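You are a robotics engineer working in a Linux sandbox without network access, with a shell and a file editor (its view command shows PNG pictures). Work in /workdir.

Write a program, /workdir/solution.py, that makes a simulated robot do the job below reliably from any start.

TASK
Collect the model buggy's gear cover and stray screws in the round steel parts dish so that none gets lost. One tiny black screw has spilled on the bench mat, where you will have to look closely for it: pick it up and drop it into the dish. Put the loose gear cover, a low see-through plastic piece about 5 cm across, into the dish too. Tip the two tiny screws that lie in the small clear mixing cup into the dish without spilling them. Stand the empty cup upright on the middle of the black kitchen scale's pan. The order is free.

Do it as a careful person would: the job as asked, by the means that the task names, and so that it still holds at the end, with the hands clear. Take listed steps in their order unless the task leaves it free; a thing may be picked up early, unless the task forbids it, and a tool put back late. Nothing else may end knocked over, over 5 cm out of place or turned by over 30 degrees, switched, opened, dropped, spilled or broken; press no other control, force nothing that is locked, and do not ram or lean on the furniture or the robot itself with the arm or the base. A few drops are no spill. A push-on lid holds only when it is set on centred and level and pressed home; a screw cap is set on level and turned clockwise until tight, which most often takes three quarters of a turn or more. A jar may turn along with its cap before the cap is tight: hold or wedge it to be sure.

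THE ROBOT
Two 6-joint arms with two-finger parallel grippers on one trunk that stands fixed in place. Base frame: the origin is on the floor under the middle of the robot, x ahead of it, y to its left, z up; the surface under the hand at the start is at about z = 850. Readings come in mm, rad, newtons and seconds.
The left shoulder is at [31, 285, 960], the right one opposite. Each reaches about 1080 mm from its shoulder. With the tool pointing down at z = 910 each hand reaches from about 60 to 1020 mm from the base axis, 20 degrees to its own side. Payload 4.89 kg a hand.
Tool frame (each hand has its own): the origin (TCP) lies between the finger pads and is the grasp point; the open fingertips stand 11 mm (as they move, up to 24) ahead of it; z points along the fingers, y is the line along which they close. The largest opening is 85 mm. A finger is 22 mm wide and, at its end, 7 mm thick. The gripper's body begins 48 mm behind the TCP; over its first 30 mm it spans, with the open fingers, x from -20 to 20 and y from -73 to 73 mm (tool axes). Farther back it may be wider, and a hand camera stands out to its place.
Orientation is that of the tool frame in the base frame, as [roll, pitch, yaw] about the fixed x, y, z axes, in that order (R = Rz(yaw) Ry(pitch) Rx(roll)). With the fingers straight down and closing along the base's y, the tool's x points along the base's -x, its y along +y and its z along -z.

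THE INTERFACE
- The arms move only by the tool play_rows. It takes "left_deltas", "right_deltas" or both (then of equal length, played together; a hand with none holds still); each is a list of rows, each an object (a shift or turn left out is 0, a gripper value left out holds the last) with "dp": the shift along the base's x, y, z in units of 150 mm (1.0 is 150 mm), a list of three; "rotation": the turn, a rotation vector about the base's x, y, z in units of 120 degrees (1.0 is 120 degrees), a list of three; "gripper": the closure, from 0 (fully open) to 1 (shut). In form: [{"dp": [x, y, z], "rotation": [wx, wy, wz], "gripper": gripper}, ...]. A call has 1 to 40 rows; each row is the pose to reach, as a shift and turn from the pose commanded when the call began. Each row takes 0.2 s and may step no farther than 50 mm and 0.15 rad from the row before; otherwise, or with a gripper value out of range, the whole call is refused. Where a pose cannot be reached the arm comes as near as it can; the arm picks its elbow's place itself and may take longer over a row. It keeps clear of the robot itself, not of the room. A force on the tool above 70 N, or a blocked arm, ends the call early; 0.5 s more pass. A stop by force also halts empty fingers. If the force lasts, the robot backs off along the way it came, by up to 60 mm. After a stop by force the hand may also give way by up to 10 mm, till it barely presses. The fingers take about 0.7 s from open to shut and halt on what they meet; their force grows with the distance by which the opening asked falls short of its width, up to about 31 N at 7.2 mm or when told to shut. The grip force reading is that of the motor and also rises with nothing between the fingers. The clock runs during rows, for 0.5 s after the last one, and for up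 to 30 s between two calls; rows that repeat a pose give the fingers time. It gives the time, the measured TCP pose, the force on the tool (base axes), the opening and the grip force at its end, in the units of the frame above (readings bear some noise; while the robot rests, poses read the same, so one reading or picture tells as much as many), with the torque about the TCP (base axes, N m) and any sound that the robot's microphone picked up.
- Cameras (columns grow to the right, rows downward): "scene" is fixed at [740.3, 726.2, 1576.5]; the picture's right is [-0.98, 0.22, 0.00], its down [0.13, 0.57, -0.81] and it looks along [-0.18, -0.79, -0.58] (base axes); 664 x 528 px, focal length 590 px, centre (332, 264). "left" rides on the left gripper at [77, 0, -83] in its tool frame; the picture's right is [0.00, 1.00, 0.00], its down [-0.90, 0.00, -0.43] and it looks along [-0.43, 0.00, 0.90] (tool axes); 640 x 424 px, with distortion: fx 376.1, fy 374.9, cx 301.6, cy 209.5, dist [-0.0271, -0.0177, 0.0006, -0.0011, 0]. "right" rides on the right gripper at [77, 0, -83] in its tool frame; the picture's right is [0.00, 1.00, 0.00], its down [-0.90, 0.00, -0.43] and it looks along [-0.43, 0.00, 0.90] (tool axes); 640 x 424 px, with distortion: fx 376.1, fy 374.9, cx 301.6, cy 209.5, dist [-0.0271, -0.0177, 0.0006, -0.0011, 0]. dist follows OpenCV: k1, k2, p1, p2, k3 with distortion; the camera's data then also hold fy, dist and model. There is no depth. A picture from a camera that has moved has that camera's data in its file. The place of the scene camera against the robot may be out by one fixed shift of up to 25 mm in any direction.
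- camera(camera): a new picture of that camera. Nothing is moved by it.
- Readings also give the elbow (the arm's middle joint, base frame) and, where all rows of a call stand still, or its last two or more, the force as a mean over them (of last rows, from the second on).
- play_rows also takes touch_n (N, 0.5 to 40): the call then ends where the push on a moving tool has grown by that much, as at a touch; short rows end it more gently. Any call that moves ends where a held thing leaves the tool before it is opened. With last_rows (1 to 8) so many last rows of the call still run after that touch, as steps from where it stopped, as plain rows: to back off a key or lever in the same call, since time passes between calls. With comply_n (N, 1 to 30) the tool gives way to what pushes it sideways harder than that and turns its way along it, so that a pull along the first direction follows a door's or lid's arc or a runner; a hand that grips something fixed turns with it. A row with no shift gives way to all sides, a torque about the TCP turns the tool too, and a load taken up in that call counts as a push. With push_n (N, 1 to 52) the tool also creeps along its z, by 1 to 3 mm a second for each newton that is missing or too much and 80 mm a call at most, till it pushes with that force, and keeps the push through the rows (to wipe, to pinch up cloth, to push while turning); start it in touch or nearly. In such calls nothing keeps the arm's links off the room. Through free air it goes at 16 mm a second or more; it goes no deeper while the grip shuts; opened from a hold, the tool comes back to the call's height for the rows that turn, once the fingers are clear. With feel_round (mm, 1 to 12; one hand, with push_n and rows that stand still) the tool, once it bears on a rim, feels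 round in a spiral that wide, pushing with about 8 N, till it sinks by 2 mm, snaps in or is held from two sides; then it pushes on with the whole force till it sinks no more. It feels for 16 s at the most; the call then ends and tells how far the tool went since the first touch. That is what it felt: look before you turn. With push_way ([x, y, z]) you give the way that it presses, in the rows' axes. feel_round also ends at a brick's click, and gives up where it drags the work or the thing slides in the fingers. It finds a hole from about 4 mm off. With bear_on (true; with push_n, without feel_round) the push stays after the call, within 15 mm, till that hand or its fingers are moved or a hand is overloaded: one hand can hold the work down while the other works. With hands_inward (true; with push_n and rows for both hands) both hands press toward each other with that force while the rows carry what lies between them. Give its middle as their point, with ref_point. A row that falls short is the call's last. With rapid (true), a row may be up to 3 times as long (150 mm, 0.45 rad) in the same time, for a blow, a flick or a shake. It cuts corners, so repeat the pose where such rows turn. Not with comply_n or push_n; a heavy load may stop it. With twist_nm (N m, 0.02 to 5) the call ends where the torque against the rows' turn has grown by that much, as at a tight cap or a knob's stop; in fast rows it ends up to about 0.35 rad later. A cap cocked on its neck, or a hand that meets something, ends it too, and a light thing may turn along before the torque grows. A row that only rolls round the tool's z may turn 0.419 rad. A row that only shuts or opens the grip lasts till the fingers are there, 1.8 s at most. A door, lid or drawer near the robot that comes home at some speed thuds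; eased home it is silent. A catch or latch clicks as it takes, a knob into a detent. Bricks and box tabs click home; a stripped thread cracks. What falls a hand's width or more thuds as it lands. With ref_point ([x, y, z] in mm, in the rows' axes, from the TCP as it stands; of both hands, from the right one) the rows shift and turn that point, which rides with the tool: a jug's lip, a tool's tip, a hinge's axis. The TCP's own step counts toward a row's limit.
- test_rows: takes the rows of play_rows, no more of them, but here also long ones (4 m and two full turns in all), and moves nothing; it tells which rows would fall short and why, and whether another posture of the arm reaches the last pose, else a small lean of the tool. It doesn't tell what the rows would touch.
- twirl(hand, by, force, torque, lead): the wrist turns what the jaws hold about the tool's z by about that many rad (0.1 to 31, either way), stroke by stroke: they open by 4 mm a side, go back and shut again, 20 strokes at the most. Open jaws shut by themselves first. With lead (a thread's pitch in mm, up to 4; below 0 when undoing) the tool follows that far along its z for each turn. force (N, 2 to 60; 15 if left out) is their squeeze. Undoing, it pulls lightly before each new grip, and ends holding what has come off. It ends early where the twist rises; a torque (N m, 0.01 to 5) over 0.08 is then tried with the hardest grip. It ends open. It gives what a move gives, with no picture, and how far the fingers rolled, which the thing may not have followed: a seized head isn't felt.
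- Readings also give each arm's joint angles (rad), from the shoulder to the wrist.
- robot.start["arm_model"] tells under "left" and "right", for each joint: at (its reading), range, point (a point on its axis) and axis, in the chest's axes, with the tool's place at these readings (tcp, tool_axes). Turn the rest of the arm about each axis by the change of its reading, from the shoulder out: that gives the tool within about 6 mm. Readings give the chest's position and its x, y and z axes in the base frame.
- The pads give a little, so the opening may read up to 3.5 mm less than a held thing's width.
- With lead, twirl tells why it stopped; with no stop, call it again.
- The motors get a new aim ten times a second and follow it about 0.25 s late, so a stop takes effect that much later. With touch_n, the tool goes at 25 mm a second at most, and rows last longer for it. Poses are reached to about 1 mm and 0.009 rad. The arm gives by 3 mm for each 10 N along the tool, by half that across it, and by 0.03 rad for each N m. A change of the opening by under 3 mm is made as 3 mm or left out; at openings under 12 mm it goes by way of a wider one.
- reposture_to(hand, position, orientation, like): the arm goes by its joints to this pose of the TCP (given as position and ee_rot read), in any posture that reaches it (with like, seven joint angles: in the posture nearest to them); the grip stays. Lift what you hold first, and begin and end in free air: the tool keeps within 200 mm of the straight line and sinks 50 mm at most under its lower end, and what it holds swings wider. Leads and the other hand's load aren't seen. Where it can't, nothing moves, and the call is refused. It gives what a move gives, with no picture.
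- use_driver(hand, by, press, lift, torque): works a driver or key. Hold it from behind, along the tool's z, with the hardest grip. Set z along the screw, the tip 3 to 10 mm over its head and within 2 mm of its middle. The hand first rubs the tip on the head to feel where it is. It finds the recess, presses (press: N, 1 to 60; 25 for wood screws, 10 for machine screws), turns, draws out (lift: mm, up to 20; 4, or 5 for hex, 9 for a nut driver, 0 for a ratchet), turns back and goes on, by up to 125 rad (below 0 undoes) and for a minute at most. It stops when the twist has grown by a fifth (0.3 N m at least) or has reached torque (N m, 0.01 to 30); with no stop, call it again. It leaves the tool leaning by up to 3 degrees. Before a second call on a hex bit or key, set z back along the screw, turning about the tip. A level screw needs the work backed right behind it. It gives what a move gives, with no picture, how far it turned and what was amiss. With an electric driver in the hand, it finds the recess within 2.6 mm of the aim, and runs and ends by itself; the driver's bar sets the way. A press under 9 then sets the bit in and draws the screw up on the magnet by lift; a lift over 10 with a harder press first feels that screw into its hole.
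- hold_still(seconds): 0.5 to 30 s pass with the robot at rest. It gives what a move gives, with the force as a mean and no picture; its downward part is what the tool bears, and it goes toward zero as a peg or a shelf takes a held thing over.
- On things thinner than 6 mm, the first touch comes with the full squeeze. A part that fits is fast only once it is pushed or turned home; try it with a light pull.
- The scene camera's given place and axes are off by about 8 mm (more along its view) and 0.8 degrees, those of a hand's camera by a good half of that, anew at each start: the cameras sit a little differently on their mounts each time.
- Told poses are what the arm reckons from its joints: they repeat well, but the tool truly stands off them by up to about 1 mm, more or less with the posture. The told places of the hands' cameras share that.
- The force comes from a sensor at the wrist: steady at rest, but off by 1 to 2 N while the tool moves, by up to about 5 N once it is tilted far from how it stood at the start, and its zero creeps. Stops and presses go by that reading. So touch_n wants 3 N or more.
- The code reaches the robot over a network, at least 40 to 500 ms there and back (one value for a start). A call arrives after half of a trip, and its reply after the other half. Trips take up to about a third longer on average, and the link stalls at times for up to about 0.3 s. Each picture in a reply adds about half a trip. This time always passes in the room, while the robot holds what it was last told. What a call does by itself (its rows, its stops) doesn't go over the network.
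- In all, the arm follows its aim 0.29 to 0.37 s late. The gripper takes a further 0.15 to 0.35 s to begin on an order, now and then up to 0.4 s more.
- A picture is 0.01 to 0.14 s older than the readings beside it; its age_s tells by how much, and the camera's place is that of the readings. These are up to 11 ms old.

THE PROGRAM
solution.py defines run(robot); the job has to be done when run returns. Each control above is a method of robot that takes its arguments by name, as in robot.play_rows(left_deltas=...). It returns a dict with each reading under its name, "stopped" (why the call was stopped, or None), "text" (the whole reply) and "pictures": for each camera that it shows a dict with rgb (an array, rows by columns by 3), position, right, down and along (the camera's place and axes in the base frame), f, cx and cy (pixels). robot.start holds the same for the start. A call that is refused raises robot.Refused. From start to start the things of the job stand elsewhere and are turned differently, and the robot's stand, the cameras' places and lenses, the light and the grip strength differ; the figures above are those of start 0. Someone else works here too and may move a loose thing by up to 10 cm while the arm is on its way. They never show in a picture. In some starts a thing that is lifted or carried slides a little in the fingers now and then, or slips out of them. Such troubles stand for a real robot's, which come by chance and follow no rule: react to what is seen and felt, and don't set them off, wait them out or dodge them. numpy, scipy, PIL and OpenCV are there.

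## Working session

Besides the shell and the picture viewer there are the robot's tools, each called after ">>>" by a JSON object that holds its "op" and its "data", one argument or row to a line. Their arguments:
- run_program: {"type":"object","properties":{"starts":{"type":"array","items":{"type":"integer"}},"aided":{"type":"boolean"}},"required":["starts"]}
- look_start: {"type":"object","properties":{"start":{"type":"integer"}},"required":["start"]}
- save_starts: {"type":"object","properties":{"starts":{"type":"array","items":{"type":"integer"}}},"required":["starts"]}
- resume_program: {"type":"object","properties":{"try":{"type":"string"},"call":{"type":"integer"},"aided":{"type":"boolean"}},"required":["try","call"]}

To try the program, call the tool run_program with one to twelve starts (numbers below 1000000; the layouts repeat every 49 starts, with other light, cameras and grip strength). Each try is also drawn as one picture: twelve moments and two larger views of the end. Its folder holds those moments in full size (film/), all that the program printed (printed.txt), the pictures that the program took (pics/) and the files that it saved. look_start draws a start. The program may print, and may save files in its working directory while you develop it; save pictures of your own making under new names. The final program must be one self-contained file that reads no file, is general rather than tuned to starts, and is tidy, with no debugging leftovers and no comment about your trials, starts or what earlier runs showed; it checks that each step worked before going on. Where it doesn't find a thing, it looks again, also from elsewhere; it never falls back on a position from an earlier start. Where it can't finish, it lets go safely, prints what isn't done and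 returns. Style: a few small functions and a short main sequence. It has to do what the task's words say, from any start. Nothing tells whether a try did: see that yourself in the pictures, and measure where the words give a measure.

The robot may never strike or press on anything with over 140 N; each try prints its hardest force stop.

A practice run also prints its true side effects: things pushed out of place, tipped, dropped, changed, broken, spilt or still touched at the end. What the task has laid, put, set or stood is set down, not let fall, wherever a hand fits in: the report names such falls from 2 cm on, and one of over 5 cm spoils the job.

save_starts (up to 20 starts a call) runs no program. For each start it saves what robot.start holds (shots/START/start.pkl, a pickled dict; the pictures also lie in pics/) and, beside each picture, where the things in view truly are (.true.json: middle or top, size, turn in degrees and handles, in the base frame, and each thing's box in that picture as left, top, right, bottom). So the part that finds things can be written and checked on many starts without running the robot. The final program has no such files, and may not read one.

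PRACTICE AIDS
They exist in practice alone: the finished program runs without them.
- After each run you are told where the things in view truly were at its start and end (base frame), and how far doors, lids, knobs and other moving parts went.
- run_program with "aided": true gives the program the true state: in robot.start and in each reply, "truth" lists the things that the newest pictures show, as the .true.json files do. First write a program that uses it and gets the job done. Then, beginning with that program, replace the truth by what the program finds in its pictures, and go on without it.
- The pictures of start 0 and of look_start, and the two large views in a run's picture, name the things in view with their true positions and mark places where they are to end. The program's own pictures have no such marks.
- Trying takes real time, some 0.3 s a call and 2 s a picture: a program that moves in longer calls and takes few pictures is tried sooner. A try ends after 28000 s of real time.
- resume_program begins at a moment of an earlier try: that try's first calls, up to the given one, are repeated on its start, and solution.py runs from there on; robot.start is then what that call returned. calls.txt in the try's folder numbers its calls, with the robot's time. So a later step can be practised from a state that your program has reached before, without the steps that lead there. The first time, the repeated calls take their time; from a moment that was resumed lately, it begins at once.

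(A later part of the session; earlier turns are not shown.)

>>> {"op": "run_program", "data": {
  "starts": [94,143,192],
  "aided": true
}}

```text
start 94: the program ran to its end; ended at 288 s after 148 calls; force stops 0; side effects: none; picture: runs/051_start94/film.png
truly, at the start (base frame, mm): steel parts dish middle [532.0, -238.0, 871.0], turned 40.0 degrees; clear gear cover middle [1078.0, 211.0, 858.0], turned -25.0 degrees; mixing cup middle [501.0, -9.0, 878.0], turned -161.0 degrees; kitchen scale pan top [608.0, 190.0, 868.0], turned -90.0 degrees; kitchen scale tare button middle [504.0, 135.0, 869.0], slid to -0.0 (shut 0.0, open 2.0); kitchen scale middle [590.0, 190.0, 859.0], turned -90.0 degrees; battery pack middle [760.0, -310.0, 858.0], turned -102.0 degrees
truly, at the end (base frame, mm): steel parts dish middle [532.0, -238.0, 871.0], turned 40.0 degrees; clear gear cover middle [1079.0, 209.0, 859.0], turned -47.0 degrees; mixing cup middle [501.0, -9.0, 878.0], turned -161.0 degrees; kitchen scale pan top [608.0, 190.0, 868.0], turned -90.0 degrees; motor plate middle [989.0, 198.0, 889.0], turned to -0.0 degrees (shut -2.0, open 2.0); spur gear middle [985.0, 203.0, 897.0], turned to -0.0 degrees (shut 0.0, open 360.0); spiked rear wheel middle [963.0, 254.0, 880.0], turned 5.0 degrees; rear suspension arm middle [956.0, 228.0, 878.0], turned to -0.1 degrees (shut -2.0, open 11.0); buggy body shell middle [1185.0, 166.0, 872.0], turned -6.0 degrees; rear suspension arm middle [959.0, 133.0, 878.0], turned to -0.0 degrees (shut -2.0, open 11.0); spiked rear wheel middle [967.0, 105.0, 880.0], turned 0.0 degrees; model buggy middle [895.0, 179.0, 893.0], turned -88.0 degrees; battery strap middle [895.0, 179.0, 885.0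], turned to -0.0 degrees (shut 0.0, open 115.0); bottle cap middle [1245.0, 322.0, 949.0], turned -80.0 degrees; shock oil bottle middle [1245.0, 322.0, 901.0], turned -80.0 degrees; servo lead middle [863.0, 216.0, 872.0]
truly, parts that move: kitchen scale tare button slides from 0 (shut) to 2 (open) mm: -0 at the start, -0 to -0 on the way, -0 at the end; spur gear turns from 0 (shut) to 360 (open) degrees: -0 at the start, -0 to -0 on the way, -0 at the end; motor plate turns from -2 (shut) to 2 (open) degrees: -0 at the start, -0 to -0 on the way, -0 at the end; rear suspension arm turns from -2 (shut) to 11 (open) degrees: -0.1 at the start, -0.1 to -0.1 on the way, -0.1 at the end; rear suspension arm turns from -2 (shut) to 11 (open) degrees: -0 at the start, -0 to -0 on the way, -0 at the end; battery strap turns from 0 (shut) to 115 (open) degrees: -0 at the start, -0 to -0 on the way, -0 at the end; servo horn turns from -30 (shut) to 30 (open) degrees: -0 at the start, -0 to -0 on the way, -0 at the end
turn -10 along -1.5 dz 0 c [1078.  211.] skew 44 lean 31 touch False [-0.2 -0.4  0.5] [-0.1  0.2  2.6] f [-0.3, 0.0, 3.3] w [33.3, 33.3, 33.3, 33.3]
turn 2 along 1 dz -1.5 c [1083.  208.] skew 18 lean 33 touch False [-0.3 -0.2 -0.5] [-0.3 -0.2 -0.1] f [-0.1, -0.2, 2.1] w [35.2, 35.2, 35.2, 35.2]
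turn 2 along 1 dz 0.0 c [1078.  210.] skew 17 lean 32 touch False [ 0.5 -0.1  0.1] [ 0.4 -0.1  0.3] f [0.1, 0.2, 1.5] w [34.9, 34.9, 34.9, 34.9]
turn -10 along 1 dz 0.0 c [1078.  210.] skew 29 lean 32 touch False [0.5 0.2 0.4] [0.5 0.2 0.4] f [0.3, -0.3, 0.9] w [35.2, 35.2, 35.2, 35.2]
turn 2 along -2 dz -1.5 c [1079.  208.] skew 14 lean 31 touch False [0.8 0.4 0.6] [0.7 0.4 1. ] f [0.3, -0.4, 1.9] w [34.9, 34.9, 34.6, 34.6]
turn 2 along 4 dz 0.0 c [1077.  209.] skew 13 lean 32 touch False [0.3 0.  0. ] [0.3 0.  0. ] f [0.2, -0.4, 1.5] w [34.9, 34.9, 34.9, 34.9]
turn -10 along -2 dz -1.5 c [1079.  209.] skew 25 lean 31 touch False [-0.   0.2  0.2] [-0.1  0.3  0.4] f [0.5, -0.7, 1.6] w [35.2, 35.2, 35.2, 35.2]
turn 2 along 4 dz 0.0 c [1079.  209.] skew 13 lean 33 touch False [-0.  -0.3 -0.5] [-0.  -0.3 -0.4] f [0.1, -0.3, 1.2] w [34.9, 34.9, 34.9, 34.9]
turn 2 along -2 dz 0.0 c [1078.  209.] skew 13 lean 30 touch False [0.6 0.2 0.2] [0.6 0.2 0.3] f [0.6, -0.3, 1.0] w [34.6, 33.9, 33.9, 33.9]
turn -10 along 4 dz -1.5 c [1079.  208.] skew 24 lean 33 touch False [ 0.2  0.7 -0.3] [ 0.2  0.7 -0.1] f [0.6, -0.6, 1.2] w [35.2, 35.2, 35.2, 35.2]
turn 2 along 1 dz -1.5 c [1078.  209.] skew 10 lean 32 touch False [ 0.5 -0.1  0.1] [ 0.5 -0.1  0.2] f [-0.1, -0.4, 1.2] w [35.5, 35.5, 35.5, 35.5]
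turn -10 along 1 dz 0.0 c [1077.  209.] skew 23 lean 32 touch False [ 0.3 -0.1 -0.7] [0.1 0.2 0. ] f [0.2, 0.2, 2.6] w [34.9, 34.9, 34.9, 34.9]
end 288s 12 pics

start 143: the program ran to its end; ended at 289 s after 145 calls; force stops 0; side effects: none; picture: runs/051_start143/film.png
truly, at the start (base frame, mm): steel parts dish middle [532.0, -238.0, 871.0], turned 40.0 degrees; clear gear cover middle [1078.0, 211.0, 858.0], turned -25.0 degrees; mixing cup middle [501.0, -9.0, 878.0], turned -161.0 degrees; kitchen scale pan top [608.0, 190.0, 868.0], turned -90.0 degrees; kitchen scale tare button middle [504.0, 135.0, 869.0], slid to -0.0 (shut 0.0, open 2.0); kitchen scale middle [590.0, 190.0, 859.0], turned -90.0 degrees
truly, at the end (base frame, mm): steel parts dish middle [532.0, -238.0, 871.0], turned 40.0 degrees; clear gear cover middle [1079.0, 208.0, 858.0], turned -57.0 degrees; mixing cup middle [501.0, -9.0, 878.0], turned -161.0 degrees; kitchen scale pan top [608.0, 190.0, 868.0], turned -90.0 degrees; motor plate middle [989.0, 198.0, 889.0], turned to -0.0 degrees (shut -2.0, open 2.0); spur gear middle [985.0, 203.0, 897.0], turned to -0.0 degrees (shut 0.0, open 360.0); spiked rear wheel middle [963.0, 254.0, 880.0], turned 5.0 degrees; rear suspension arm middle [956.0, 228.0, 878.0], turned to -0.1 degrees (shut -2.0, open 11.0); buggy body shell middle [1185.0, 166.0, 872.0], turned -6.0 degrees; rear suspension arm middle [959.0, 133.0, 878.0], turned to -0.0 degrees (shut -2.0, open 11.0); spiked rear wheel middle [967.0, 105.0, 880.0], turned 0.0 degrees; model buggy middle [895.0, 179.0, 893.0], turned -88.0 degrees; battery strap middle [895.0, 179.0, 885.0], turned to -0.0 degrees (shut 0.0, open 115.0);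 shock oil bottle middle [1245.0, 322.0, 901.0], turned -80.0 degrees; servo lead middle [863.0, 216.0, 872.0]; paint brush middle [1180.0, 395.0, 857.0], turned -12.0 degrees
truly, parts that move: kitchen scale tare button slides from 0 (shut) to 2 (open) mm: -0 at the start, -0 to -0 on the way, -0 at the end; spur gear turns from 0 (shut) to 360 (open) degrees: -0 at the start, -0 to -0 on the way, -0 at the end; motor plate turns from -2 (shut) to 2 (open) degrees: -0 at the start, -0 to -0 on the way, -0 at the end; rear suspension arm turns from -2 (shut) to 11 (open) degrees: -0.1 at the start, -0.1 to -0.1 on the way, -0.1 at the end; rear suspension arm turns from -2 (shut) to 11 (open) degrees: -0 at the start, -0 to -0 on the way, -0 at the end; battery strap turns from 0 (shut) to 115 (open) degrees: -0 at the start, -0 to -0 on the way, -0 at the end; servo horn turns from -30 (shut) to 30 (open) degrees: -0 at the start, -0 to -0 on the way, -0 at the end
turn -10 along -1.5 dz 0 c [1078.  211.] skew 44 lean 31 stopped in row 6 (left hand): the held thing left the tool; the commanded pose is now the measured one
turn -10 along 4 dz 0.0 c [1085.  208.] skew 31 lean 35 touch False [ 0.8 -0.2  0.3] [ 0.8 -0.2  0.3] f [2.3, 0.3, 1.7] w [34.0, 34.0, 34.0, 34.0]
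turn -10 along 4 dz 0.0 c [1085.  206.] skew 10 lean 35 touch False [ 0.4 -0.1  0.4] [ 0.4 -0.1  0.3] f [2.0, 0.2, 1.9] w [34.8, 34.8, 34.8, 34.8]
turn -10 along 4 dz -1.5 c [1079.  208.] skew 11 lean 33 touch False [ 0.3 -0.3 -0.1] [ 0.1 -0.2  0.2] f [1.8, 0.2, 1.5] w [35.1, 35.1, 35.1, 35.1]
turn 2 along -2 dz -1.5 c [1079.  208.] skew -1 lean 31 touch False [0.3 0.8 0.6] [0.3 0.7 0.9] f [1.0, -0.5, 1.6] w [34.4, 34.4, 34.4, 34.4]
turn 2 along -2 dz 0.0 c [1079.  209.] skew -1 lean 30 touch False [ 0.4  0.1 -0. ] [ 0.4  0.1 -0.1] f [1.8, 0.3, 1.3] w [34.4, 34.4, 34.4, 34.4]
turn -10 along 4 dz 0.0 c [1079.  208.] skew 13 lean 33 touch False [ 0.7 -0.1 -0.3] [ 0.7 -0.2  0.1] f [2.2, 0.3, 1.4] w [34.8, 34.8, 34.8, 34.8]
turn -10 along 4 dz -1.5 c [1078.  209.] skew 13 lean 33 touch False [ 0.3 -0.3  0.9] [ 0.3 -0.2  0.9] f [2.4, -0.4, 1.0] w [35.1, 35.1, 35.1, 35.1]
turn 2 along 1 dz -1.5 c [1079.  209.] skew 1 lean 32 touch False [ 0.2  0.2 -0.3] [0.1 0.  0.1] f [2.4, 0.0, 2.3] w [35.1, 35.1, 35.1, 35.1]
turn -10 along -2 dz 0.0 c [1078.  209.] skew 12 lean 31 touch False [ 0.  -0.4 -0.4] [-0.1 -0.4  0.1] f [2.2, -0.1, 1.5] w [34.0, 34.0, 34.0, 34.0]
turn -10 along 4 dz 0.0 c [1079.  209.] skew 12 lean 33 touch False [ 0.6 -0.3  0.8] [ 0.5 -0.4  1. ] f [2.1, -0.5, 2.6] w [34.4, 34.4, 34.4, 34.4]
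turn -10 along 1 dz -1.5 c [1078.  209.] skew 12 lean 32 touch False [0.3 0.1 0. ] [0.3 0.3 0.3] f [2.7, -0.2, 2.5] w [35.1, 35.1, 35.1, 35.1]
end 289s 12 pics

start 192: the program ran to its end; ended at 285 s after 148 calls; force stops 0; side effects: none; picture: runs/051_start192/film.png
truly, at the start (base frame, mm): steel parts dish middle [532.0, -238.0, 871.0], turned 40.0 degrees; clear gear cover middle [1078.0, 212.0, 858.0], turned -25.0 degrees; mixing cup middle [501.0, -9.0, 878.0], turned -161.0 degrees; kitchen scale pan top [608.0, 190.0, 868.0], turned -90.0 degrees; kitchen scale tare button middle [504.0, 135.0, 869.0], slid to -0.0 (shut 0.0, open 2.0); kitchen scale middle [590.0, 190.0, 859.0], turned -90.0 degrees
truly, at the end (base frame, mm): steel parts dish middle [532.0, -238.0, 871.0], turned 40.0 degrees; clear gear cover middle [1079.0, 210.0, 859.0], turned -47.0 degrees; mixing cup middle [501.0, -9.0, 878.0], turned -161.0 degrees; kitchen scale pan top [608.0, 190.0, 868.0], turned -90.0 degrees; motor plate middle [989.0, 198.0, 889.0], turned to -0.0 degrees (shut -2.0, open 2.0); spur gear middle [985.0, 203.0, 897.0], turned to -0.0 degrees (shut 0.0, open 360.0); spiked rear wheel middle [963.0, 254.0, 880.0], turned 5.0 degrees; rear suspension arm middle [956.0, 228.0, 878.0], turned to -0.1 degrees (shut -2.0, open 11.0); buggy body shell middle [1185.0, 166.0, 872.0], turned -6.0 degrees; rear suspension arm middle [959.0, 133.0, 878.0], turned to -0.0 degrees (shut -2.0, open 11.0); spiked rear wheel middle [967.0, 105.0, 880.0], turned 0.0 degrees; model buggy middle [895.0, 179.0, 893.0], turned -88.0 degrees; battery strap middle [895.0, 179.0, 885.0], turned to -0.0 degrees (shut 0.0, open 115.0); bottle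 cap middle [1245.0, 322.0, 949.0], turned -80.0 degrees; shock oil bottle middle [1245.0, 322.0, 901.0], turned -80.0 degrees; antenna tube middle [907.0, 62.0, 852.0], turned -111.0 degrees
truly, parts that move: kitchen scale tare button slides from 0 (shut) to 2 (open) mm: -0 at the start, -0 to -0 on the way, -0 at the end; motor plate turns from -2 (shut) to 2 (open) degrees: -0 at the start, -0 to -0 on the way, -0 at the end; rear suspension arm turns from -2 (shut) to 11 (open) degrees: -0.1 at the start, -0.1 to -0.1 on the way, -0.1 at the end; rear suspension arm turns from -2 (shut) to 11 (open) degrees: -0 at the start, -0 to -0 on the way, -0 at the end; battery strap turns from 0 (shut) to 115 (open) degrees: -0 at the start, -0 to -0 on the way, -0 at the end; servo horn turns from -30 (shut) to 30 (open) degrees: -0 at the start, -0 to -0 on the way, -0 at the end; spur gear turns from 0 (shut) to 360 (open) degrees: -0 at the start, -0 to -0 on the way, -0 at the end
turn -10 along -1.5 dz 0 c [1078.  212.] skew 44 lean 31 touch False [-0.3  0.3 -0.1] [-0.2  0.4  1.2] f [0.8, 0.8, 2.7] w [33.2, 33.2, 33.2, 33.2]
turn 2 along 1 dz 0.0 c [1083.  208.] skew 16 lean 33 touch False [-0.1 -0.1  0. ] [-0.1 -0.1  0.1] f [0.9, -1.5, -0.3] w [34.8, 34.8, 34.8, 34.8]
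turn -10 along -2 dz -1.5 c [1079.  210.] skew 27 lean 31 touch False [ 0.6 -0.3  0.2] [ 0.6 -0.1  0.3] f [1.1, -1.4, -0.7] w [35.6, 35.6, 35.6, 35.6]
turn 2 along 4 dz -1.5 c [1079.  210.] skew 15 lean 33 touch False [ 0.2  0.3 -0.1] [0.1 0.2 0.2] f [1.1, -1.5, 0.4] w [35.2, 35.2, 35.2, 35.2]
turn 2 along -2 dz 0.0 c [1078.  210.] skew 15 lean 30 touch False [ 0.1  0.1 -0. ] [0.  0.2 0.2] f [0.6, -0.6, -0.6] w [34.4, 34.4, 34.4, 34.4]
turn -10 along 4 dz 0.0 c [1079.  210.] skew 27 lean 33 touch False [ 0.4 -0.3 -0.5] [ 0.4 -0.3 -0.3] f [0.6, -0.8, 0.2] w [35.2, 35.2, 35.2, 35.2]
turn 2 along 4 dz 0.0 c [1079.  209.] skew 10 lean 33 touch False [0.2 0.6 0.9] [0.2 0.6 0.9] f [1.3, -0.9, -0.2] w [34.8, 34.8, 34.8, 34.8]
turn 2 along 4 dz -1.5 c [1078.  209.] skew 10 lean 32 touch False [0.6 0.  0.4] [0.6 0.  0.4] f [1.0, -1.1, 0.1] w [35.2, 35.2, 35.2, 35.2]
turn -10 along 1 dz -1.5 c [1079.  210.] skew 22 lean 32 touch False [-0.1 -0.4 -0.4] [-0.3 -0.5  0.1] f [1.4, -1.7, 0.4] w [35.2, 35.2, 35.2, 35.2]
turn 2 along 4 dz 0.0 c [1078.  210.] skew 10 lean 32 touch False [0.1 0.1 0.4] [0.1 0.1 0.6] f [1.4, -1.1, -0.1] w [34.8, 34.8, 34.8, 34.8]
turn -10 along 1 dz -1.5 c [1079.  210.] skew 22 lean 32 touch False [ 0.2 -0.4  0.6] [ 0.2 -0.2  0.9] f [0.8, -0.7, 0.3] w [34.8, 34.8, 34.8, 34.8]
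turn 2 along -2 dz -1.5 c [1078.  210.] skew 10 lean 30 touch False [0.7 0.  0.8] [0.7 0.1 1. ] f [0.8, -0.1, -0.7] w [34.4, 34.4, 34.4, 34.4]
end 285s 12 pics
```

```bash
cd /workdir && cp dev/sol.py solution.py; for s in 94 143 192; do cat runs/051_start$s/printed.txt | cut -c1-200; done
```

```text
turn -10 along -1.5 dz 0 c [1078.  211.] skew 44 lean 31 touch False [-0.2 -0.4  0.5] [-0.1  0.2  2.6] f [-0.3, 0.0, 3.3] w [33.3, 33.3, 33.3, 33.3]
turn 2 along 1 dz -1.5 c [1083.  208.] skew 18 lean 33 touch False [-0.3 -0.2 -0.5] [-0.3 -0.2 -0.1] f [-0.1, -0.2, 2.1] w [35.2, 35.2, 35.2, 35.2]
turn 2 along 1 dz 0.0 c [1078.  210.] skew 17 lean 32 touch False [ 0.5 -0.1  0.1] [ 0.4 -0.1  0.3] f [0.1, 0.2, 1.5] w [34.9, 34.9, 34.9, 34.9]
turn -10 along 1 dz 0.0 c [1078.  210.] skew 29 lean 32 touch False [0.5 0.2 0.4] [0.5 0.2 0.4] f [0.3, -0.3, 0.9] w [35.2, 35.2, 35.2, 35.2]
turn 2 along -2 dz -1.5 c [1079.  208.] skew 14 lean 31 touch False [0.8 0.4 0.6] [0.7 0.4 1. ] f [0.3, -0.4, 1.9] w [34.9, 34.9, 34.6, 34.6]
turn 2 along 4 dz 0.0 c [1077.  209.] skew 13 lean 32 touch False [0.3 0.  0. ] [0.3 0.  0. ] f [0.2, -0.4, 1.5] w [34.9, 34.9, 34.9, 34.9]
turn -10 along -2 dz -1.5 c [1079.  209.] skew 25 lean 31 touch False [-0.   0.2  0.2] [-0.1  0.3  0.4] f [0.5, -0.7, 1.6] w [35.2, 35.2, 35.2, 35.2]
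turn 2 along 4 dz 0.0 c [1079.  209.] skew 13 lean 33 touch False [-0.  -0.3 -0.5] [-0.  -0.3 -0.4] f [0.1, -0.3, 1.2] w [34.9, 34.9, 34.9, 34.9]
turn 2 along -2 dz 0.0 c [1078.  209.] skew 13 lean 30 touch False [0.6 0.2 0.2] [0.6 0.2 0.3] f [0.6, -0.3, 1.0] w [34.6, 33.9, 33.9, 33.9]
turn -10 along 4 dz -1.5 c [1079.  208.] skew 24 lean 33 touch False [ 0.2  0.7 -0.3] [ 0.2  0.7 -0.1] f [0.6, -0.6, 1.2] w [35.2, 35.2, 35.2, 35.2]
turn 2 along 1 dz -1.5 c [1078.  209.] skew 10 lean 32 touch False [ 0.5 -0.1  0.1] [ 0.5 -0.1  0.2] f [-0.1, -0.4, 1.2] w [35.5, 35.5, 35.5, 35.5]
turn -10 along 1 dz 0.0 c [1077.  209.] skew 23 lean 32 touch False [ 0.3 -0.1 -0.7] [0.1 0.2 0. ] f [0.2, 0.2, 2.6] w [34.9, 34.9, 34.9, 34.9]
end 288s 12 pics
turn -10 along -1.5 dz 0 c [1078.  211.] skew 44 lean 31 stopped in row 6 (left hand): the held thing left the tool; the commanded pose is now the measured one
turn -10 along 4 dz 0.0 c [1085.  208.] skew 31 lean 35 touch False [ 0.8 -0.2  0.3] [ 0.8 -0.2  0.3] f [2.3, 0.3, 1.7] w [34.0, 34.0, 34.0, 34.0]
turn -10 along 4 dz 0.0 c [1085.  206.] skew 10 lean 35 touch False [ 0.4 -0.1  0.4] [ 0.4 -0.1  0.3] f [2.0, 0.2, 1.9] w [34.8, 34.8, 34.8, 34.8]
turn -10 along 4 dz -1.5 c [1079.  208.] skew 11 lean 33 touch False [ 0.3 -0.3 -0.1] [ 0.1 -0.2  0.2] f [1.8, 0.2, 1.5] w [35.1, 35.1, 35.1, 35.1]
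turn 2 along -2 dz -1.5 c [1079.  208.] skew -1 lean 31 touch False [0.3 0.8 0.6] [0.3 0.7 0.9] f [1.0, -0.5, 1.6] w [34.4, 34.4, 34.4, 34.4]
turn 2 along -2 dz 0.0 c [1079.  209.] skew -1 lean 30 touch False [ 0.4  0.1 -0. ] [ 0.4  0.1 -0.1] f [1.8, 0.3, 1.3] w [34.4, 34.4, 34.4, 34.4]
turn -10 along 4 dz 0.0 c [1079.  208.] skew 13 lean 33 touch False [ 0.7 -0.1 -0.3] [ 0.7 -0.2  0.1] f [2.2, 0.3, 1.4] w [34.8, 34.8, 34.8, 34.8]
turn -10 along 4 dz -1.5 c [1078.  209.] skew 13 lean 33 touch False [ 0.3 -0.3  0.9] [ 0.3 -0.2  0.9] f [2.4, -0.4, 1.0] w [35.1, 35.1, 35.1, 35.1]
turn 2 along 1 dz -1.5 c [1079.  209.] skew 1 lean 32 touch False [ 0.2  0.2 -0.3] [0.1 0.  0.1] f [2.4, 0.0, 2.3] w [35.1, 35.1, 35.1, 35.1]
turn -10 along -2 dz 0.0 c [1078.  209.] skew 12 lean 31 touch False [ 0.  -0.4 -0.4] [-0.1 -0.4  0.1] f [2.2, -0.1, 1.5] w [34.0, 34.0, 34.0, 34.0]
turn -10 along 4 dz 0.0 c [1079.  209.] skew 12 lean 33 touch False [ 0.6 -0.3  0.8] [ 0.5 -0.4  1. ] f [2.1, -0.5, 2.6] w [34.4, 34.4, 34.4, 34.4]
turn -10 along 1 dz -1.5 c [1078.  209.] skew 12 lean 32 touch False [0.3 0.1 0. ] [0.3 0.3 0.3] f [2.7, -0.2, 2.5] w [35.1, 35.1, 35.1, 35.1]
end 289s 12 pics
turn -10 along -1.5 dz 0 c [1078.  212.] skew 44 lean 31 touch False [-0.3  0.3 -0.1] [-0.2  0.4  1.2] f [0.8, 0.8, 2.7] w [33.2, 33.2, 33.2, 33.2]
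turn 2 along 1 dz 0.0 c [1083.  208.] skew 16 lean 33 touch False [-0.1 -0.1  0. ] [-0.1 -0.1  0.1] f [0.9, -1.5, -0.3] w [34.8, 34.8, 34.8, 34.8]
turn -10 along -2 dz -1.5 c [1079.  210.] skew 27 lean 31 touch False [ 0.6 -0.3  0.2] [ 0.6 -0.1  0.3] f [1.1, -1.4, -0.7] w [35.6, 35.6, 35.6, 35.6]
turn 2 along 4 dz -1.5 c [1079.  210.] skew 15 lean 33 touch False [ 0.2  0.3 -0.1] [0.1 0.2 0.2] f [1.1, -1.5, 0.4] w [35.2, 35.2, 35.2, 35.2]
turn 2 along -2 dz 0.0 c [1078.  210.] skew 15 lean 30 touch False [ 0.1  0.1 -0. ] [0.  0.2 0.2] f [0.6, -0.6, -0.6] w [34.4, 34.4, 34.4, 34.4]
turn -10 along 4 dz 0.0 c [1079.  210.] skew 27 lean 33 touch False [ 0.4 -0.3 -0.5] [ 0.4 -0.3 -0.3] f [0.6, -0.8, 0.2] w [35.2, 35.2, 35.2, 35.2]
turn 2 along 4 dz 0.0 c [1079.  209.] skew 10 lean 33 touch False [0.2 0.6 0.9] [0.2 0.6 0.9] f [1.3, -0.9, -0.2] w [34.8, 34.8, 34.8, 34.8]
turn 2 along 4 dz -1.5 c [1078.  209.] skew 10 lean 32 touch False [0.6 0.  0.4] [0.6 0.  0.4] f [1.0, -1.1, 0.1] w [35.2, 35.2, 35.2, 35.2]
turn -10 along 1 dz -1.5 c [1079.  210.] skew 22 lean 32 touch False [-0.1 -0.4 -0.4] [-0.3 -0.5  0.1] f [1.4, -1.7, 0.4] w [35.2, 35.2, 35.2, 35.2]
turn 2 along 4 dz 0.0 c [1078.  210.] skew 10 lean 32 touch False [0.1 0.1 0.4] [0.1 0.1 0.6] f [1.4, -1.1, -0.1] w [34.8, 34.8, 34.8, 34.8]
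turn -10 along 1 dz -1.5 c [1079.  210.] skew 22 lean 32 touch False [ 0.2 -0.4  0.6] [ 0.2 -0.2  0.9] f [0.8, -0.7, 0.3] w [34.8, 34.8, 34.8, 34.8]
turn 2 along -2 dz -1.5 c [1078.  210.] skew 10 lean 30 touch False [0.7 0.  0.8] [0.7 0.1 1. ] f [0.8, -0.1, -0.7] w [34.4, 34.4, 34.4, 34.4]
end 285s 12 pics
```

```bash
cd /workdir; wc -l dev/sol.py; sed -n 1,400p dev/sol.py
```

```text
1000 dev/sol.py
"""Collect the stray screws and the gear cover in the parts dish, and stand the cup on the scale.

Lengths are in mm and angles in rad. A hand's pose is [x, y, z, heading, lean]: at lean 0 the
fingers point down and close across the heading; a lean swings their tips toward the heading.
Things are found by the way in which they hide or veil the weave of the bench mat.
"""
from collections import Counter, namedtuple
from contextlib import suppress
from copy import copy
from functools import cached_property
from itertools import combinations, product, zip_longest

import cv2
import numpy as np
from scipy import ndimage as ndi
from scipy.optimize import least_squares
from scipy.spatial.transform import Rotation as Rot

MAT = 850.0
WEAVE = np.array([[0.0269, 0.0806], [0.0806, -0.0269]])  # the mat's checks, in cycles per mm
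DISH_FLOOR, DISH_RIM, PAN_HEIGHT, CUP_HEIGHT = 14, 42, 18, 55  # above the mat
PAN_AHEAD = 18  # the pan's middle from the scale's, away from the display
SHELF_BACK, SHELF_HEIGHT = 610, 500  # the shelf's front behind the bench's edge; its underside above the mat
CAMERA = np.array([77.0, 0.0, -83.0])  # in the tool frame
CUP_LEAN, POUR_TILT, LYING = np.radians([50, 123, 84])  # the hand's lean at an upright cup; tilts of the cup
FAINT, CLEAR = 1.25, 2.9  # scores of a speck that may be a screw
NO_BENCH = 1  # marks the height map before the bench's edge, where nothing stands but no mat lies
OPEN, CELL, UP = 85.2, 2.0, np.array([0, 0, 1.0, 0, 0])

# Where the left hand stops to picture the bench: behind its edge, to the side, height and heading.
SURVEY = [(-20, 390, 1130, 0), (140, 390, 1130, 0.3), (300, 390, 1130, 0), (430, 370, 1130, -0.3), (410, 400, 1130, -1.1),
          (420, 130, 1130, -0.5), (300, 130, 1130, -0.3), (180, 130, 1130, -0.25), (140, 130, 1130, -0.25),
          (140, 130, 1130, 0), (120, 90, 1070, 0), (100, 130, 1070, 0.3), (-20, 130, 1130, -0.3)]

# How a thing is held: the tool point that comes to it, that point's height, the opening before the grip
# and in it, the widths that prove a sound hold, the radius of the load, the cost of a rad of lean, and the
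# costs of pads that stand 0, 15, ... 90 degrees askew to its length, where it may be squeezed out.
Grip = namedtuple('Grip', 'name point height wide tight widths bulk lean_cost skew_costs')
SCREW = Grip('screw', (9.7, 0, 24.3), 1, 18, 0, (1.3, 5.4), 5, 150, (0, 33, 58, 71, 69, 54, 30))
CUP = Grip('cup', (0, 0, 3), 37, 70, 37, (38.5, 52), 45, 60, [0] * 7)
FALLEN_CUP = Grip('cup', (0, 0, 11), 21, 70, 35, (36.5, 52), 45, 60, [0] * 7)
COVER = Grip('cover', (0, 0, 22.5), 2, 70, 25, (32.5, 60), 35, 60, (0, 2, 8, 40, 200, 160, 110))


class Mishap(Exception):
    """A step went wrong and has to be begun again."""


class Missing(Mishap):
    """A thing was not found, so the whole bench has to be looked over again."""


class Places(dict):
    def __missing__(self, name):
        raise Missing(f'the {name} was not found')


# ---------------------------------------------------------------- geometry

def unit(angle):
    return np.array([np.cos(angle), np.sin(angle)])


def distance(a, b):
    return np.linalg.norm(np.asarray(a)[..., :2] - np.asarray(b)[..., :2], axis=-1)


def tool_axes(heading, lean):
    return Rot.from_euler('yz', [-lean, heading]).as_matrix() @ np.diag([-1.0, 1.0, -1.0])


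def grid(centre, half, step):
    spans = [np.arange(-h, h + step / 2, step) + c for c, h in zip(centre, np.broadcast_to(half, 2))]
    return np.stack(np.meshgrid(*spans, indexing='ij'), -1)


CHART, FINE_CHART = (grid((680, -50), (560, 600), step) for step in (CELL, 1))  # the mapped part of the bench
PATCH = grid((0, 0), 170, CELL)  # the ground of a template


def chart_value(layer, points):
    cells = np.moveaxis(points[..., :2] - CHART[0, 0], -1, 0) / CELL
    return ndi.map_coordinates(layer, cells, order=0, mode='nearest')


def ring(inner, outer, points=PATCH):
    return (distance(points, (0, 0)) >= inner) & (distance(points, (0, 0)) <= outer)


def box(length, width, angle, points=PATCH):
    along, across = points @ unit(angle), points @ unit(angle + np.pi / 2)
    return (np.abs(along) <= length / 2) & (np.abs(across) <= width / 2)


def oval(length, width, angle, points=PATCH):
    return np.hypot(points @ unit(angle) / length, points @ unit(angle + np.pi / 2) / width) <= 0.5


def subdivide(poses, step, turn):
    """The way from the first pose through the others, in steps of limited shift and turn."""
    way = []
    for a, b in zip(poses, poses[1:]):
        count = max(np.linalg.norm((b - a)[:3]) / step, np.linalg.norm((b - a)[3:]) / turn, 1)
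        way += list(np.linspace(a, b, int(np.ceil(count)) + 1)[1:])
    return way


def wrist_place(pose):
    return pose[:3] - 242 * tool_axes(*pose[3:])[:, 2]


def gripper_hull(opening):
    """Points on the fingers, their links, the palm, the camera and the wrist, in the tool frame."""
    tip, half = np.interp(opening, [17, 42, 68, 85], [24.3, 22.2, 16.8, 11.1]), opening / 2
    parts = [((-11, 0, 11), (half, half + 9), tip), ((-11, 11), (half, half + 20), tip - 36),
             ((-20, 0, 20), (0, 25, 45, 62 + opening / 8), tip - 58), ((-56, -30, 30), (0, 25), -84),
             ((65, 88), (0, 22), -85), ((100,), (0, 22), -106), ((-60, 0, 60), (0, 30, 60), -200)]
    return np.array([(x, side * y, z) for xs, ys, z in parts for x in xs for y in ys for side in (1, -1)])


# ---------------------------------------------------------------- pictures

def blur(image, sigma):
    return cv2.GaussianBlur(image.astype(np.float32), (0, 0), sigma)


def local_mean(image, where, sigma):
    return blur(image * where, sigma) / (blur(where, sigma) + 1e-9)


def over(layer, region):
    """The mean of a layer under a template's region, for every place of the template."""
    return cv2.filter2D(layer, -1, region / region.sum(), borderType=cv2.BORDER_CONSTANT)


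def peaks(score, points, least, apart):
    """The places of a score's local maxima, best first."""
    top = (score == ndi.maximum_filter(score, apart)) & (score > least)
    return list(points[top][np.argsort(-score[top])])


class View:
    """A hand camera's picture. `mount` corrects the camera's place: a shift, and a turn times 500."""

    def __init__(self, picture, mount, opening, bulk):
        self.picture, self.mount = picture, mount
        v, u = np.indices(picture['rgb'].shape[:2])
        side, gap = np.abs(u - picture['cx']), 1.55 * opening - 12
        fingers = (v > 240) & (side > gap) & (side < gap + 85 + 1.6 * (v - 240))
        self.free = ~fingers & (np.hypot(side, v - 327) >= 3.7 * bulk)

    def frame(self, mount=None):
        mount = self.mount if mount is None else mount
        axes = np.array([self.picture[key] for key in ('right', 'down', 'along')], float).T
        return self.picture['position'] + axes @ mount[:3], axes @ Rot.from_rotvec(mount[3:] / 500).as_matrix()

    def flat(self, points, height=0):
        """The log colours of a level grid of points, and which of them are seen."""
        (eye, axes), lens = self.frame(), self.picture
        drop, step = eye[2] - MAT - height, points[1, 0, 0] - points[0, 0, 0]
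        x, y, z = np.moveaxis((points - eye[:2]) @ axes[:2] - drop * axes[2], -1, 0)
        x, y = x / np.maximum(z, 1), y / np.maximum(z, 1)
        k1, k2, p1, p2, k3 = lens['dist']
        r2 = np.minimum(x * x + y * y, 2)
        gain = 1 + r2 * (k1 + r2 * (k2 + r2 * k3))
        u = (x * gain + 2 * p1 * x * y + p2 * (r2 + 2 * x * x)) * lens['f'] + lens['cx']
        v = (y * gain + 2 * p2 * x * y + p1 * (r2 + 2 * y * y)) * lens['fy'] + lens['cy']
        source = np.dstack([blur(lens['rgb'], max(150 * step / drop, 0.3)), self.free])
        flat = cv2.remap(source, u.astype(np.float32), v.astype(np.float32), cv2.INTER_LINEAR)
        return np.log(flat[..., :3] + 15), (flat[..., 3] > 0.99) & (r2 < 2) & (distance(points, eye) < 1.9 * drop)

    def relief(self, points):
        """The fine light and shade on the mat, and where it is seen."""
        rgb, seen = self.flat(points)
        grey, step = rgb.mean(2), points[1, 0, 0] - points[0, 0, 0]
        return (grey - local_mean(grey, seen, 6 / step)) * seen, seen

    @cached_property
    def layers(self):
        """For each cell of the chart: is it seen, bare mat, veiled by clear plastic, bright?"""
        rgb, seen = self.flat(CHART)
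        grey, relief = rgb.mean(2), self.relief(CHART)[0]

        def mean(image, mm=4.5, where=seen):
            return local_mean(image, where, mm / CELL)

        waves = [2 * np.pi * CHART @ k for k in WEAVE]
        weave = np.minimum(*[np.hypot(mean(relief * np.cos(w)), mean(relief * np.sin(w))) for w in waves])
        purity = 2 * weave / np.sqrt(mean(relief ** 2) + 1e-4)
        mat = ndi.minimum_filter((purity > 0.75) & seen, 5)
        mat &= weave > 0.85 * mean(weave, 40, mat)
        woven = weave > 0.68 * mean(weave, 30, mat)
        lift = mean(grey) - mean(grey, 30, mat)
        tint = np.hypot(*[mean(hue, 3) - mean(hue, 30, mat) for hue in np.moveaxis(np.diff(rgb), -1, 0)])
        kinds = [seen, woven & (purity > 0.62), ~woven & (lift > 0.08) & (tint < 0.16), lift > 0.4]
        return (np.dstack(kinds) & ndi.minimum_filter(seen, 5)[..., None]).astype(np.uint8)

    def layers_at(self, height):
        """The layers as they lie behind the points of a level plane."""
        eye = self.frame()[0]
        zoom = 1 - height / (eye[2] - MAT)
        row, column = (1 - zoom) * (eye[:2] - CHART[0, 0]) / CELL
        return cv2.warpAffine(self.layers, np.array([[zoom, 0, column], [0, zoom, row]]), CHART.shape[1::-1])


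def calibrate(views):
    """Fit a camera's mount so that the weave lies alike in all its views, from near pairs to far."""
    mount = views[0].mount

    def apart(a, b):
        (p, s), (q, t) = a.frame(), b.frame()
        return np.linalg.norm(p - q) + 300 * Rot.from_matrix(s @ t.T).magnitude()

    def rays(view, cells):
        eye, axes = view.frame()
        return (np.c_[CHART[0, 0] + CELL * cells[:, ::-1], np.full(len(cells), MAT)] - eye) @ axes

    def landing(view, directions, trial):
        eye, axes = view.frame(trial)
        directions = directions @ axes.T
        return eye[:2] + directions[:, :2] * (MAT - eye[2]) / directions[:, 2:]

    def misfit(change):
        trial = mount + change
        gaps = [(landing(a, p, trial) - landing(b, q, trial)).ravel() for a, b, p, q in pairs]
        return np.concatenate(gaps + [0.05 * trial])

    mount[:] = 0
    for reach in (105, 180, 270, 340):
        pairs, reliefs = [], {view: view.relief(CHART) for view in views}
        for a, b in (pair for pair in combinations(views, 2) if apart(*pair) < reach):
            shared = ndi.minimum_filter(reliefs[a][1] & reliefs[b][1], 19)
            p = np.argwhere(shared[::10, ::10])[:, ::-1].astype(np.float32) * 10
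            if len(p) > 10:
                images = [np.clip(128 + 150 * reliefs[view][0], 0, 255).astype(np.uint8) for view in (a, b)]
                q, found, error = cv2.calcOpticalFlowPyrLK(*images, p, None, winSize=(17, 17), maxLevel=0)
                good = (found[:, 0] > 0) & (error[:, 0] < 14)
                pairs.append((a, b, rays(a, p[good]), rays(b, q[good])))
        fit = least_squares(misfit, np.zeros(6), bounds=(-30 - mount, 30 - mount), loss='cauchy', f_scale=0.5)
        mount += 0.999 * fit.x
    if np.median(np.abs(fit.fun)) > 0.8:
        raise Mishap('the views of the mat do not fit together')


def level(views, height):
    """The views' vote, from -1 to 1, on a level plane: is a point filled, veiled, bright?"""
    seen, bare, veiled, bright = np.moveaxis(sum(v.layers_at(height).astype(np.float32) for v in views), -1, 0)
    return np.array([seen - 2 * bare, 2 * veiled - seen, 2 * bright - seen]) / np.maximum(seen, 1)


def skyline(views):
    """How high things may stand in each cell: up to where some view sees bare mat behind them."""
    standing = np.array([~np.any([v.layers_at(h)[..., 1] for v in views], 0) for h in range(0, 240, 6)])
    return 6.0 * np.logical_and.accumulate(standing).sum(0)


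def front_edge(views):
    """The x at which the mat begins."""
    seen, bare = sum(view.layers[..., :2].sum(1) for view in views).T
    if not np.any(bare > 0.3 * seen + 20):
        raise Mishap('the mat is not seen')
    return CHART[np.argmax(bare > 0.3 * seen + 20), 0, 0]


# ---------------------------------------------------------------- finding things

def match_dish(views):
    filled, bright = level(views, DISH_RIM)[0], level(views, DISH_FLOOR)[2]
    yield (over(filled, ring(62, 80)) - over(filled, ring(82, 96)) + over(bright, ring(0, 58))) / 3, 0


def match_scale(views):
    filled = level(views, PAN_HEIGHT)[0]
    for angle in np.radians(range(-90, 90, 5)):
        yield (over(filled, box(226, 176, angle)) - over(filled, box(256, 206, angle) & ~box(230, 180, angle))) / 2, angle


def match_cup(views):
    (filled, mouth, _), foot = level(views, CUP_HEIGHT - 2), level(views, 4)[1]
    yield (over(mouth, ring(0, 22)) + over(foot, ring(0, 16)) - over(filled, ring(25, 35))) / 3, 0


def match_cover(views):
    filled, veiled, _ = level(views, 4)
    for angle in np.radians(range(-90, 90, 15)):
        inside, around = oval(56, 40, angle), oval(80, 64, angle) & ~oval(62, 46, angle)
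        yield (over(filled + veiled, inside) - over(filled, around)) / 3, angle


# For each thing: its templates, the least score from close by, the range to look from, and the aims along the heading.
THINGS = {'dish': (match_dish, 0.27, 225, [0]), 'scale': (match_scale, 0.7, 380, [-55, 55]),
          'cup': (match_cup, 0.65, 195, [0]), 'cover': (match_cover, 0.58, 170, [0])}


def find(name, views, allowed):
    """A thing's [x, y, angle] at its best match in the allowed cells, or None."""
    match, least = THINGS[name][:2]
    least = 0.46 if len(views) > 2 else least
    score, angle = max(((score * allowed, angle) for score, angle in match(views)), key=lambda m: m[0].max())
    return np.r_[peaks(score, CHART, least, 9)[0], angle] if score.max() > least else None


def pan_way(scale, views):
    """The pan lies off the scale's middle, away from the display, which is bright in every view."""
    bright = level(views, PAN_HEIGHT)[2] > 0.7
    ends = [way * unit(scale[2]) for way in (1, -1)]
    display = [bright[box(24, 56, scale[2], CHART - scale[:2] + 80 * end)].mean() for end in ends]
    return ends[int(display[1] > display[0] + 0.1)]


def without_weave(relief, bare, step):
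    """Flatten the peaks that the bare mat's pattern makes in a relief's spectrum."""
    def smooth(spectrum, width):
        return ndi.gaussian_filter(spectrum, width * step * np.array(bare.shape), mode='wrap')

    power = smooth(np.abs(np.fft.fft2(relief * blur(bare, 4 / step) ** 2)) ** 2, 0.008) + 1e-9
    gain = np.minimum(1, 1.2 * np.exp(smooth(np.log(power), 0.05)) / power)
    return np.fft.ifft2(np.fft.fft2(relief) * gain).real


def oddness(view, points, earlier=None):
    """What is left of a view without the weave, or without an earlier view, as multiples of the usual rest."""
    relief, seen = view.relief(points)
    step, bare = points[1, 0, 0] - points[0, 0, 0], chart_value(view.layers[..., 1], points) > 0
    if not bare.any():
        return 0 * relief, bare
    rest = without_weave(relief, bare, step) if earlier is None else relief - earlier.relief(points)[0]
    return rest / (np.median(np.abs(rest[bare])) + 1e-9), ndi.minimum_filter(seen, int(12 / step), mode='constant')


def screws_on_mat(views, points, least, earlier=()):
    """Small, mostly dark specks that stand out from bare mat all round them, best first."""
    step, speck, stir, count = points[1, 0, 0] - points[0, 0, 0], 0, 0, 0
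    for view, before in zip_longest(views, earlier):
        rest, seen = oddness(view, points, before)
        speck += seen * np.log(blur(rest ** 2 * np.where(rest < 0, 1, 0.3), 1.3 / step) + 1)
        stir += seen * np.log(blur(rest ** 2, 1.3 / step) + 1)
        count += seen
    enough, count = count > len(views) // 10, np.maximum(count, 1)
    around = cv2.dilate(np.where(enough, stir / count, 4), ring(6.5, 10, grid((0, 0), 10, step)).astype(np.uint8))
    score = np.exp((speck / count - np.maximum(around, 2.5)) / 2)
    bare = np.all([chart_value(over(level(group, 0)[0], ring(10, 20)), points) < -0.3 for group in (views, earlier) if group], 0)
    return peaks(score * bare * enough, points, least, int(12 / step))


def screw_lie(views, near):
    """The [x, y] of a screw's head and the angle of its shank, from its outline against the weave."""
    points, patch, fits = grid(near, 48, 0.25), grid((0, 0), 5, 0.25), []
    marks = [np.minimum(np.abs(oddness(view, points)[0]), 14) * (distance(points, near) < 7) for view in views]
    slant = np.mean([(near - eye[:2]) / (eye[2] - MAT) for eye, _ in (view.frame() for view in views)], 0)
    for angle in np.radians(range(0, 360, 10)):
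        shape = oval(3.6, 4.4, angle, patch + unit(angle)) | box(4, 2.2, angle, patch - unit(angle))
        scores = [over(mark, shape) for mark in marks]
        middle = np.mean([points.reshape(-1, 2)[score.argmax()] for score in scores], 0) - slant
        fits.append((sum(score.max() for score in scores), np.r_[middle - 0.8 * unit(angle), angle]))
    return max(fits, key=lambda fit: fit[0])[1]


def screws_on_floor(view, centre, radius, height, least):
    """Round dark spots on the light floor of the dish or the cup."""
    points = grid(centre, radius + 8, 0.5)
    grey = view.flat(points, height)[0].mean(2)
    xx, yy, xy = (2.8 ** 2 * ndi.gaussian_filter(grey, 2.8, order) for order in ((2, 0), (0, 2), (1, 1)))
    hollow = (xx + yy) / 2 - np.hypot((xx - yy) / 2, xy)
    return peaks(hollow * (distance(points, centre) < radius), points, least, 11)


def outline(body, eye, height, bands):
    """The bands inside and outside the outline of a resting body, as an eye sees it on a level plane."""
    shade = eye[:2] + (body[:, :2] - eye[:2]) * (eye[2] - height) / (eye[2] - body[:, 2:] + body[:, 2].min())
    hull = cv2.convexHull(np.round(8 * (shade[:, ::-1] + 56)).astype(np.int32))
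    inside = cv2.fillConvexPoly(np.zeros((113, 113), np.uint8), hull, 1, shift=3) > 0
    return inside & ~ndi.binary_erosion(inside, None, bands[0]), ~inside & ndi.binary_dilation(inside, None, bands[1])


def best_lie(views, near, radius, floor, circles, lies, bands, darken=1):
    """The score, [x, y, angle] and tilt at which a light body, spanned by circles (x, radius, z), best fits the views."""
    hull = np.array([[x + r * np.cos(t), r * np.sin(t), z] for x, r, z in circles for t in np.arange(0, 6.3, 0.2)])
    points, height, fits = grid(near, radius + 55, 1), 0.44 * np.ptp(hull[:, 2]), []
    flats = [view.flat(points, floor + height) for view in views]
    greys = [np.where(seen, ndi.minimum_filter(rgb.mean(2), darken), np.median(rgb[seen])) for rgb, seen in flats]
    for angle, tilt in lies:
        body = Rot.from_euler('yz', [tilt, angle]).apply(hull)
        regions = [outline(body, view.frame()[0] - [*near[:2], MAT + floor], height, bands) for view in views]
        score = np.mean([over(grey, inner) - over(grey, outer) for grey, (inner, outer) in zip(greys, regions)], 0)
        score[distance(points, near) > radius] = -1
        fits.append((score.max(), np.r_[points.reshape(-1, 2)[score.argmax()], angle], tilt))
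    return max(fits, key=lambda fit: fit[0])


def cup_lie(views, near, floor):
    """The best of the cup's fits on its foot, on its mouth and on its side, each followed up from a point."""
    def fit(lies, place=near):
        for radius in (55, 25, 14):
            score, place, tilt = best_lie(views, place, radius, floor, [(0, 17, -27.5), (0, 22.5, 27.5)], lies, (3, 3))
        return score, place, tilt

    kinds = [(0, 0)], [(0, np.pi)], [(angle, LYING) for angle in np.radians(range(0, 360, 10))]
    return max(map(fit, kinds), key=lambda lie: lie[0])
```

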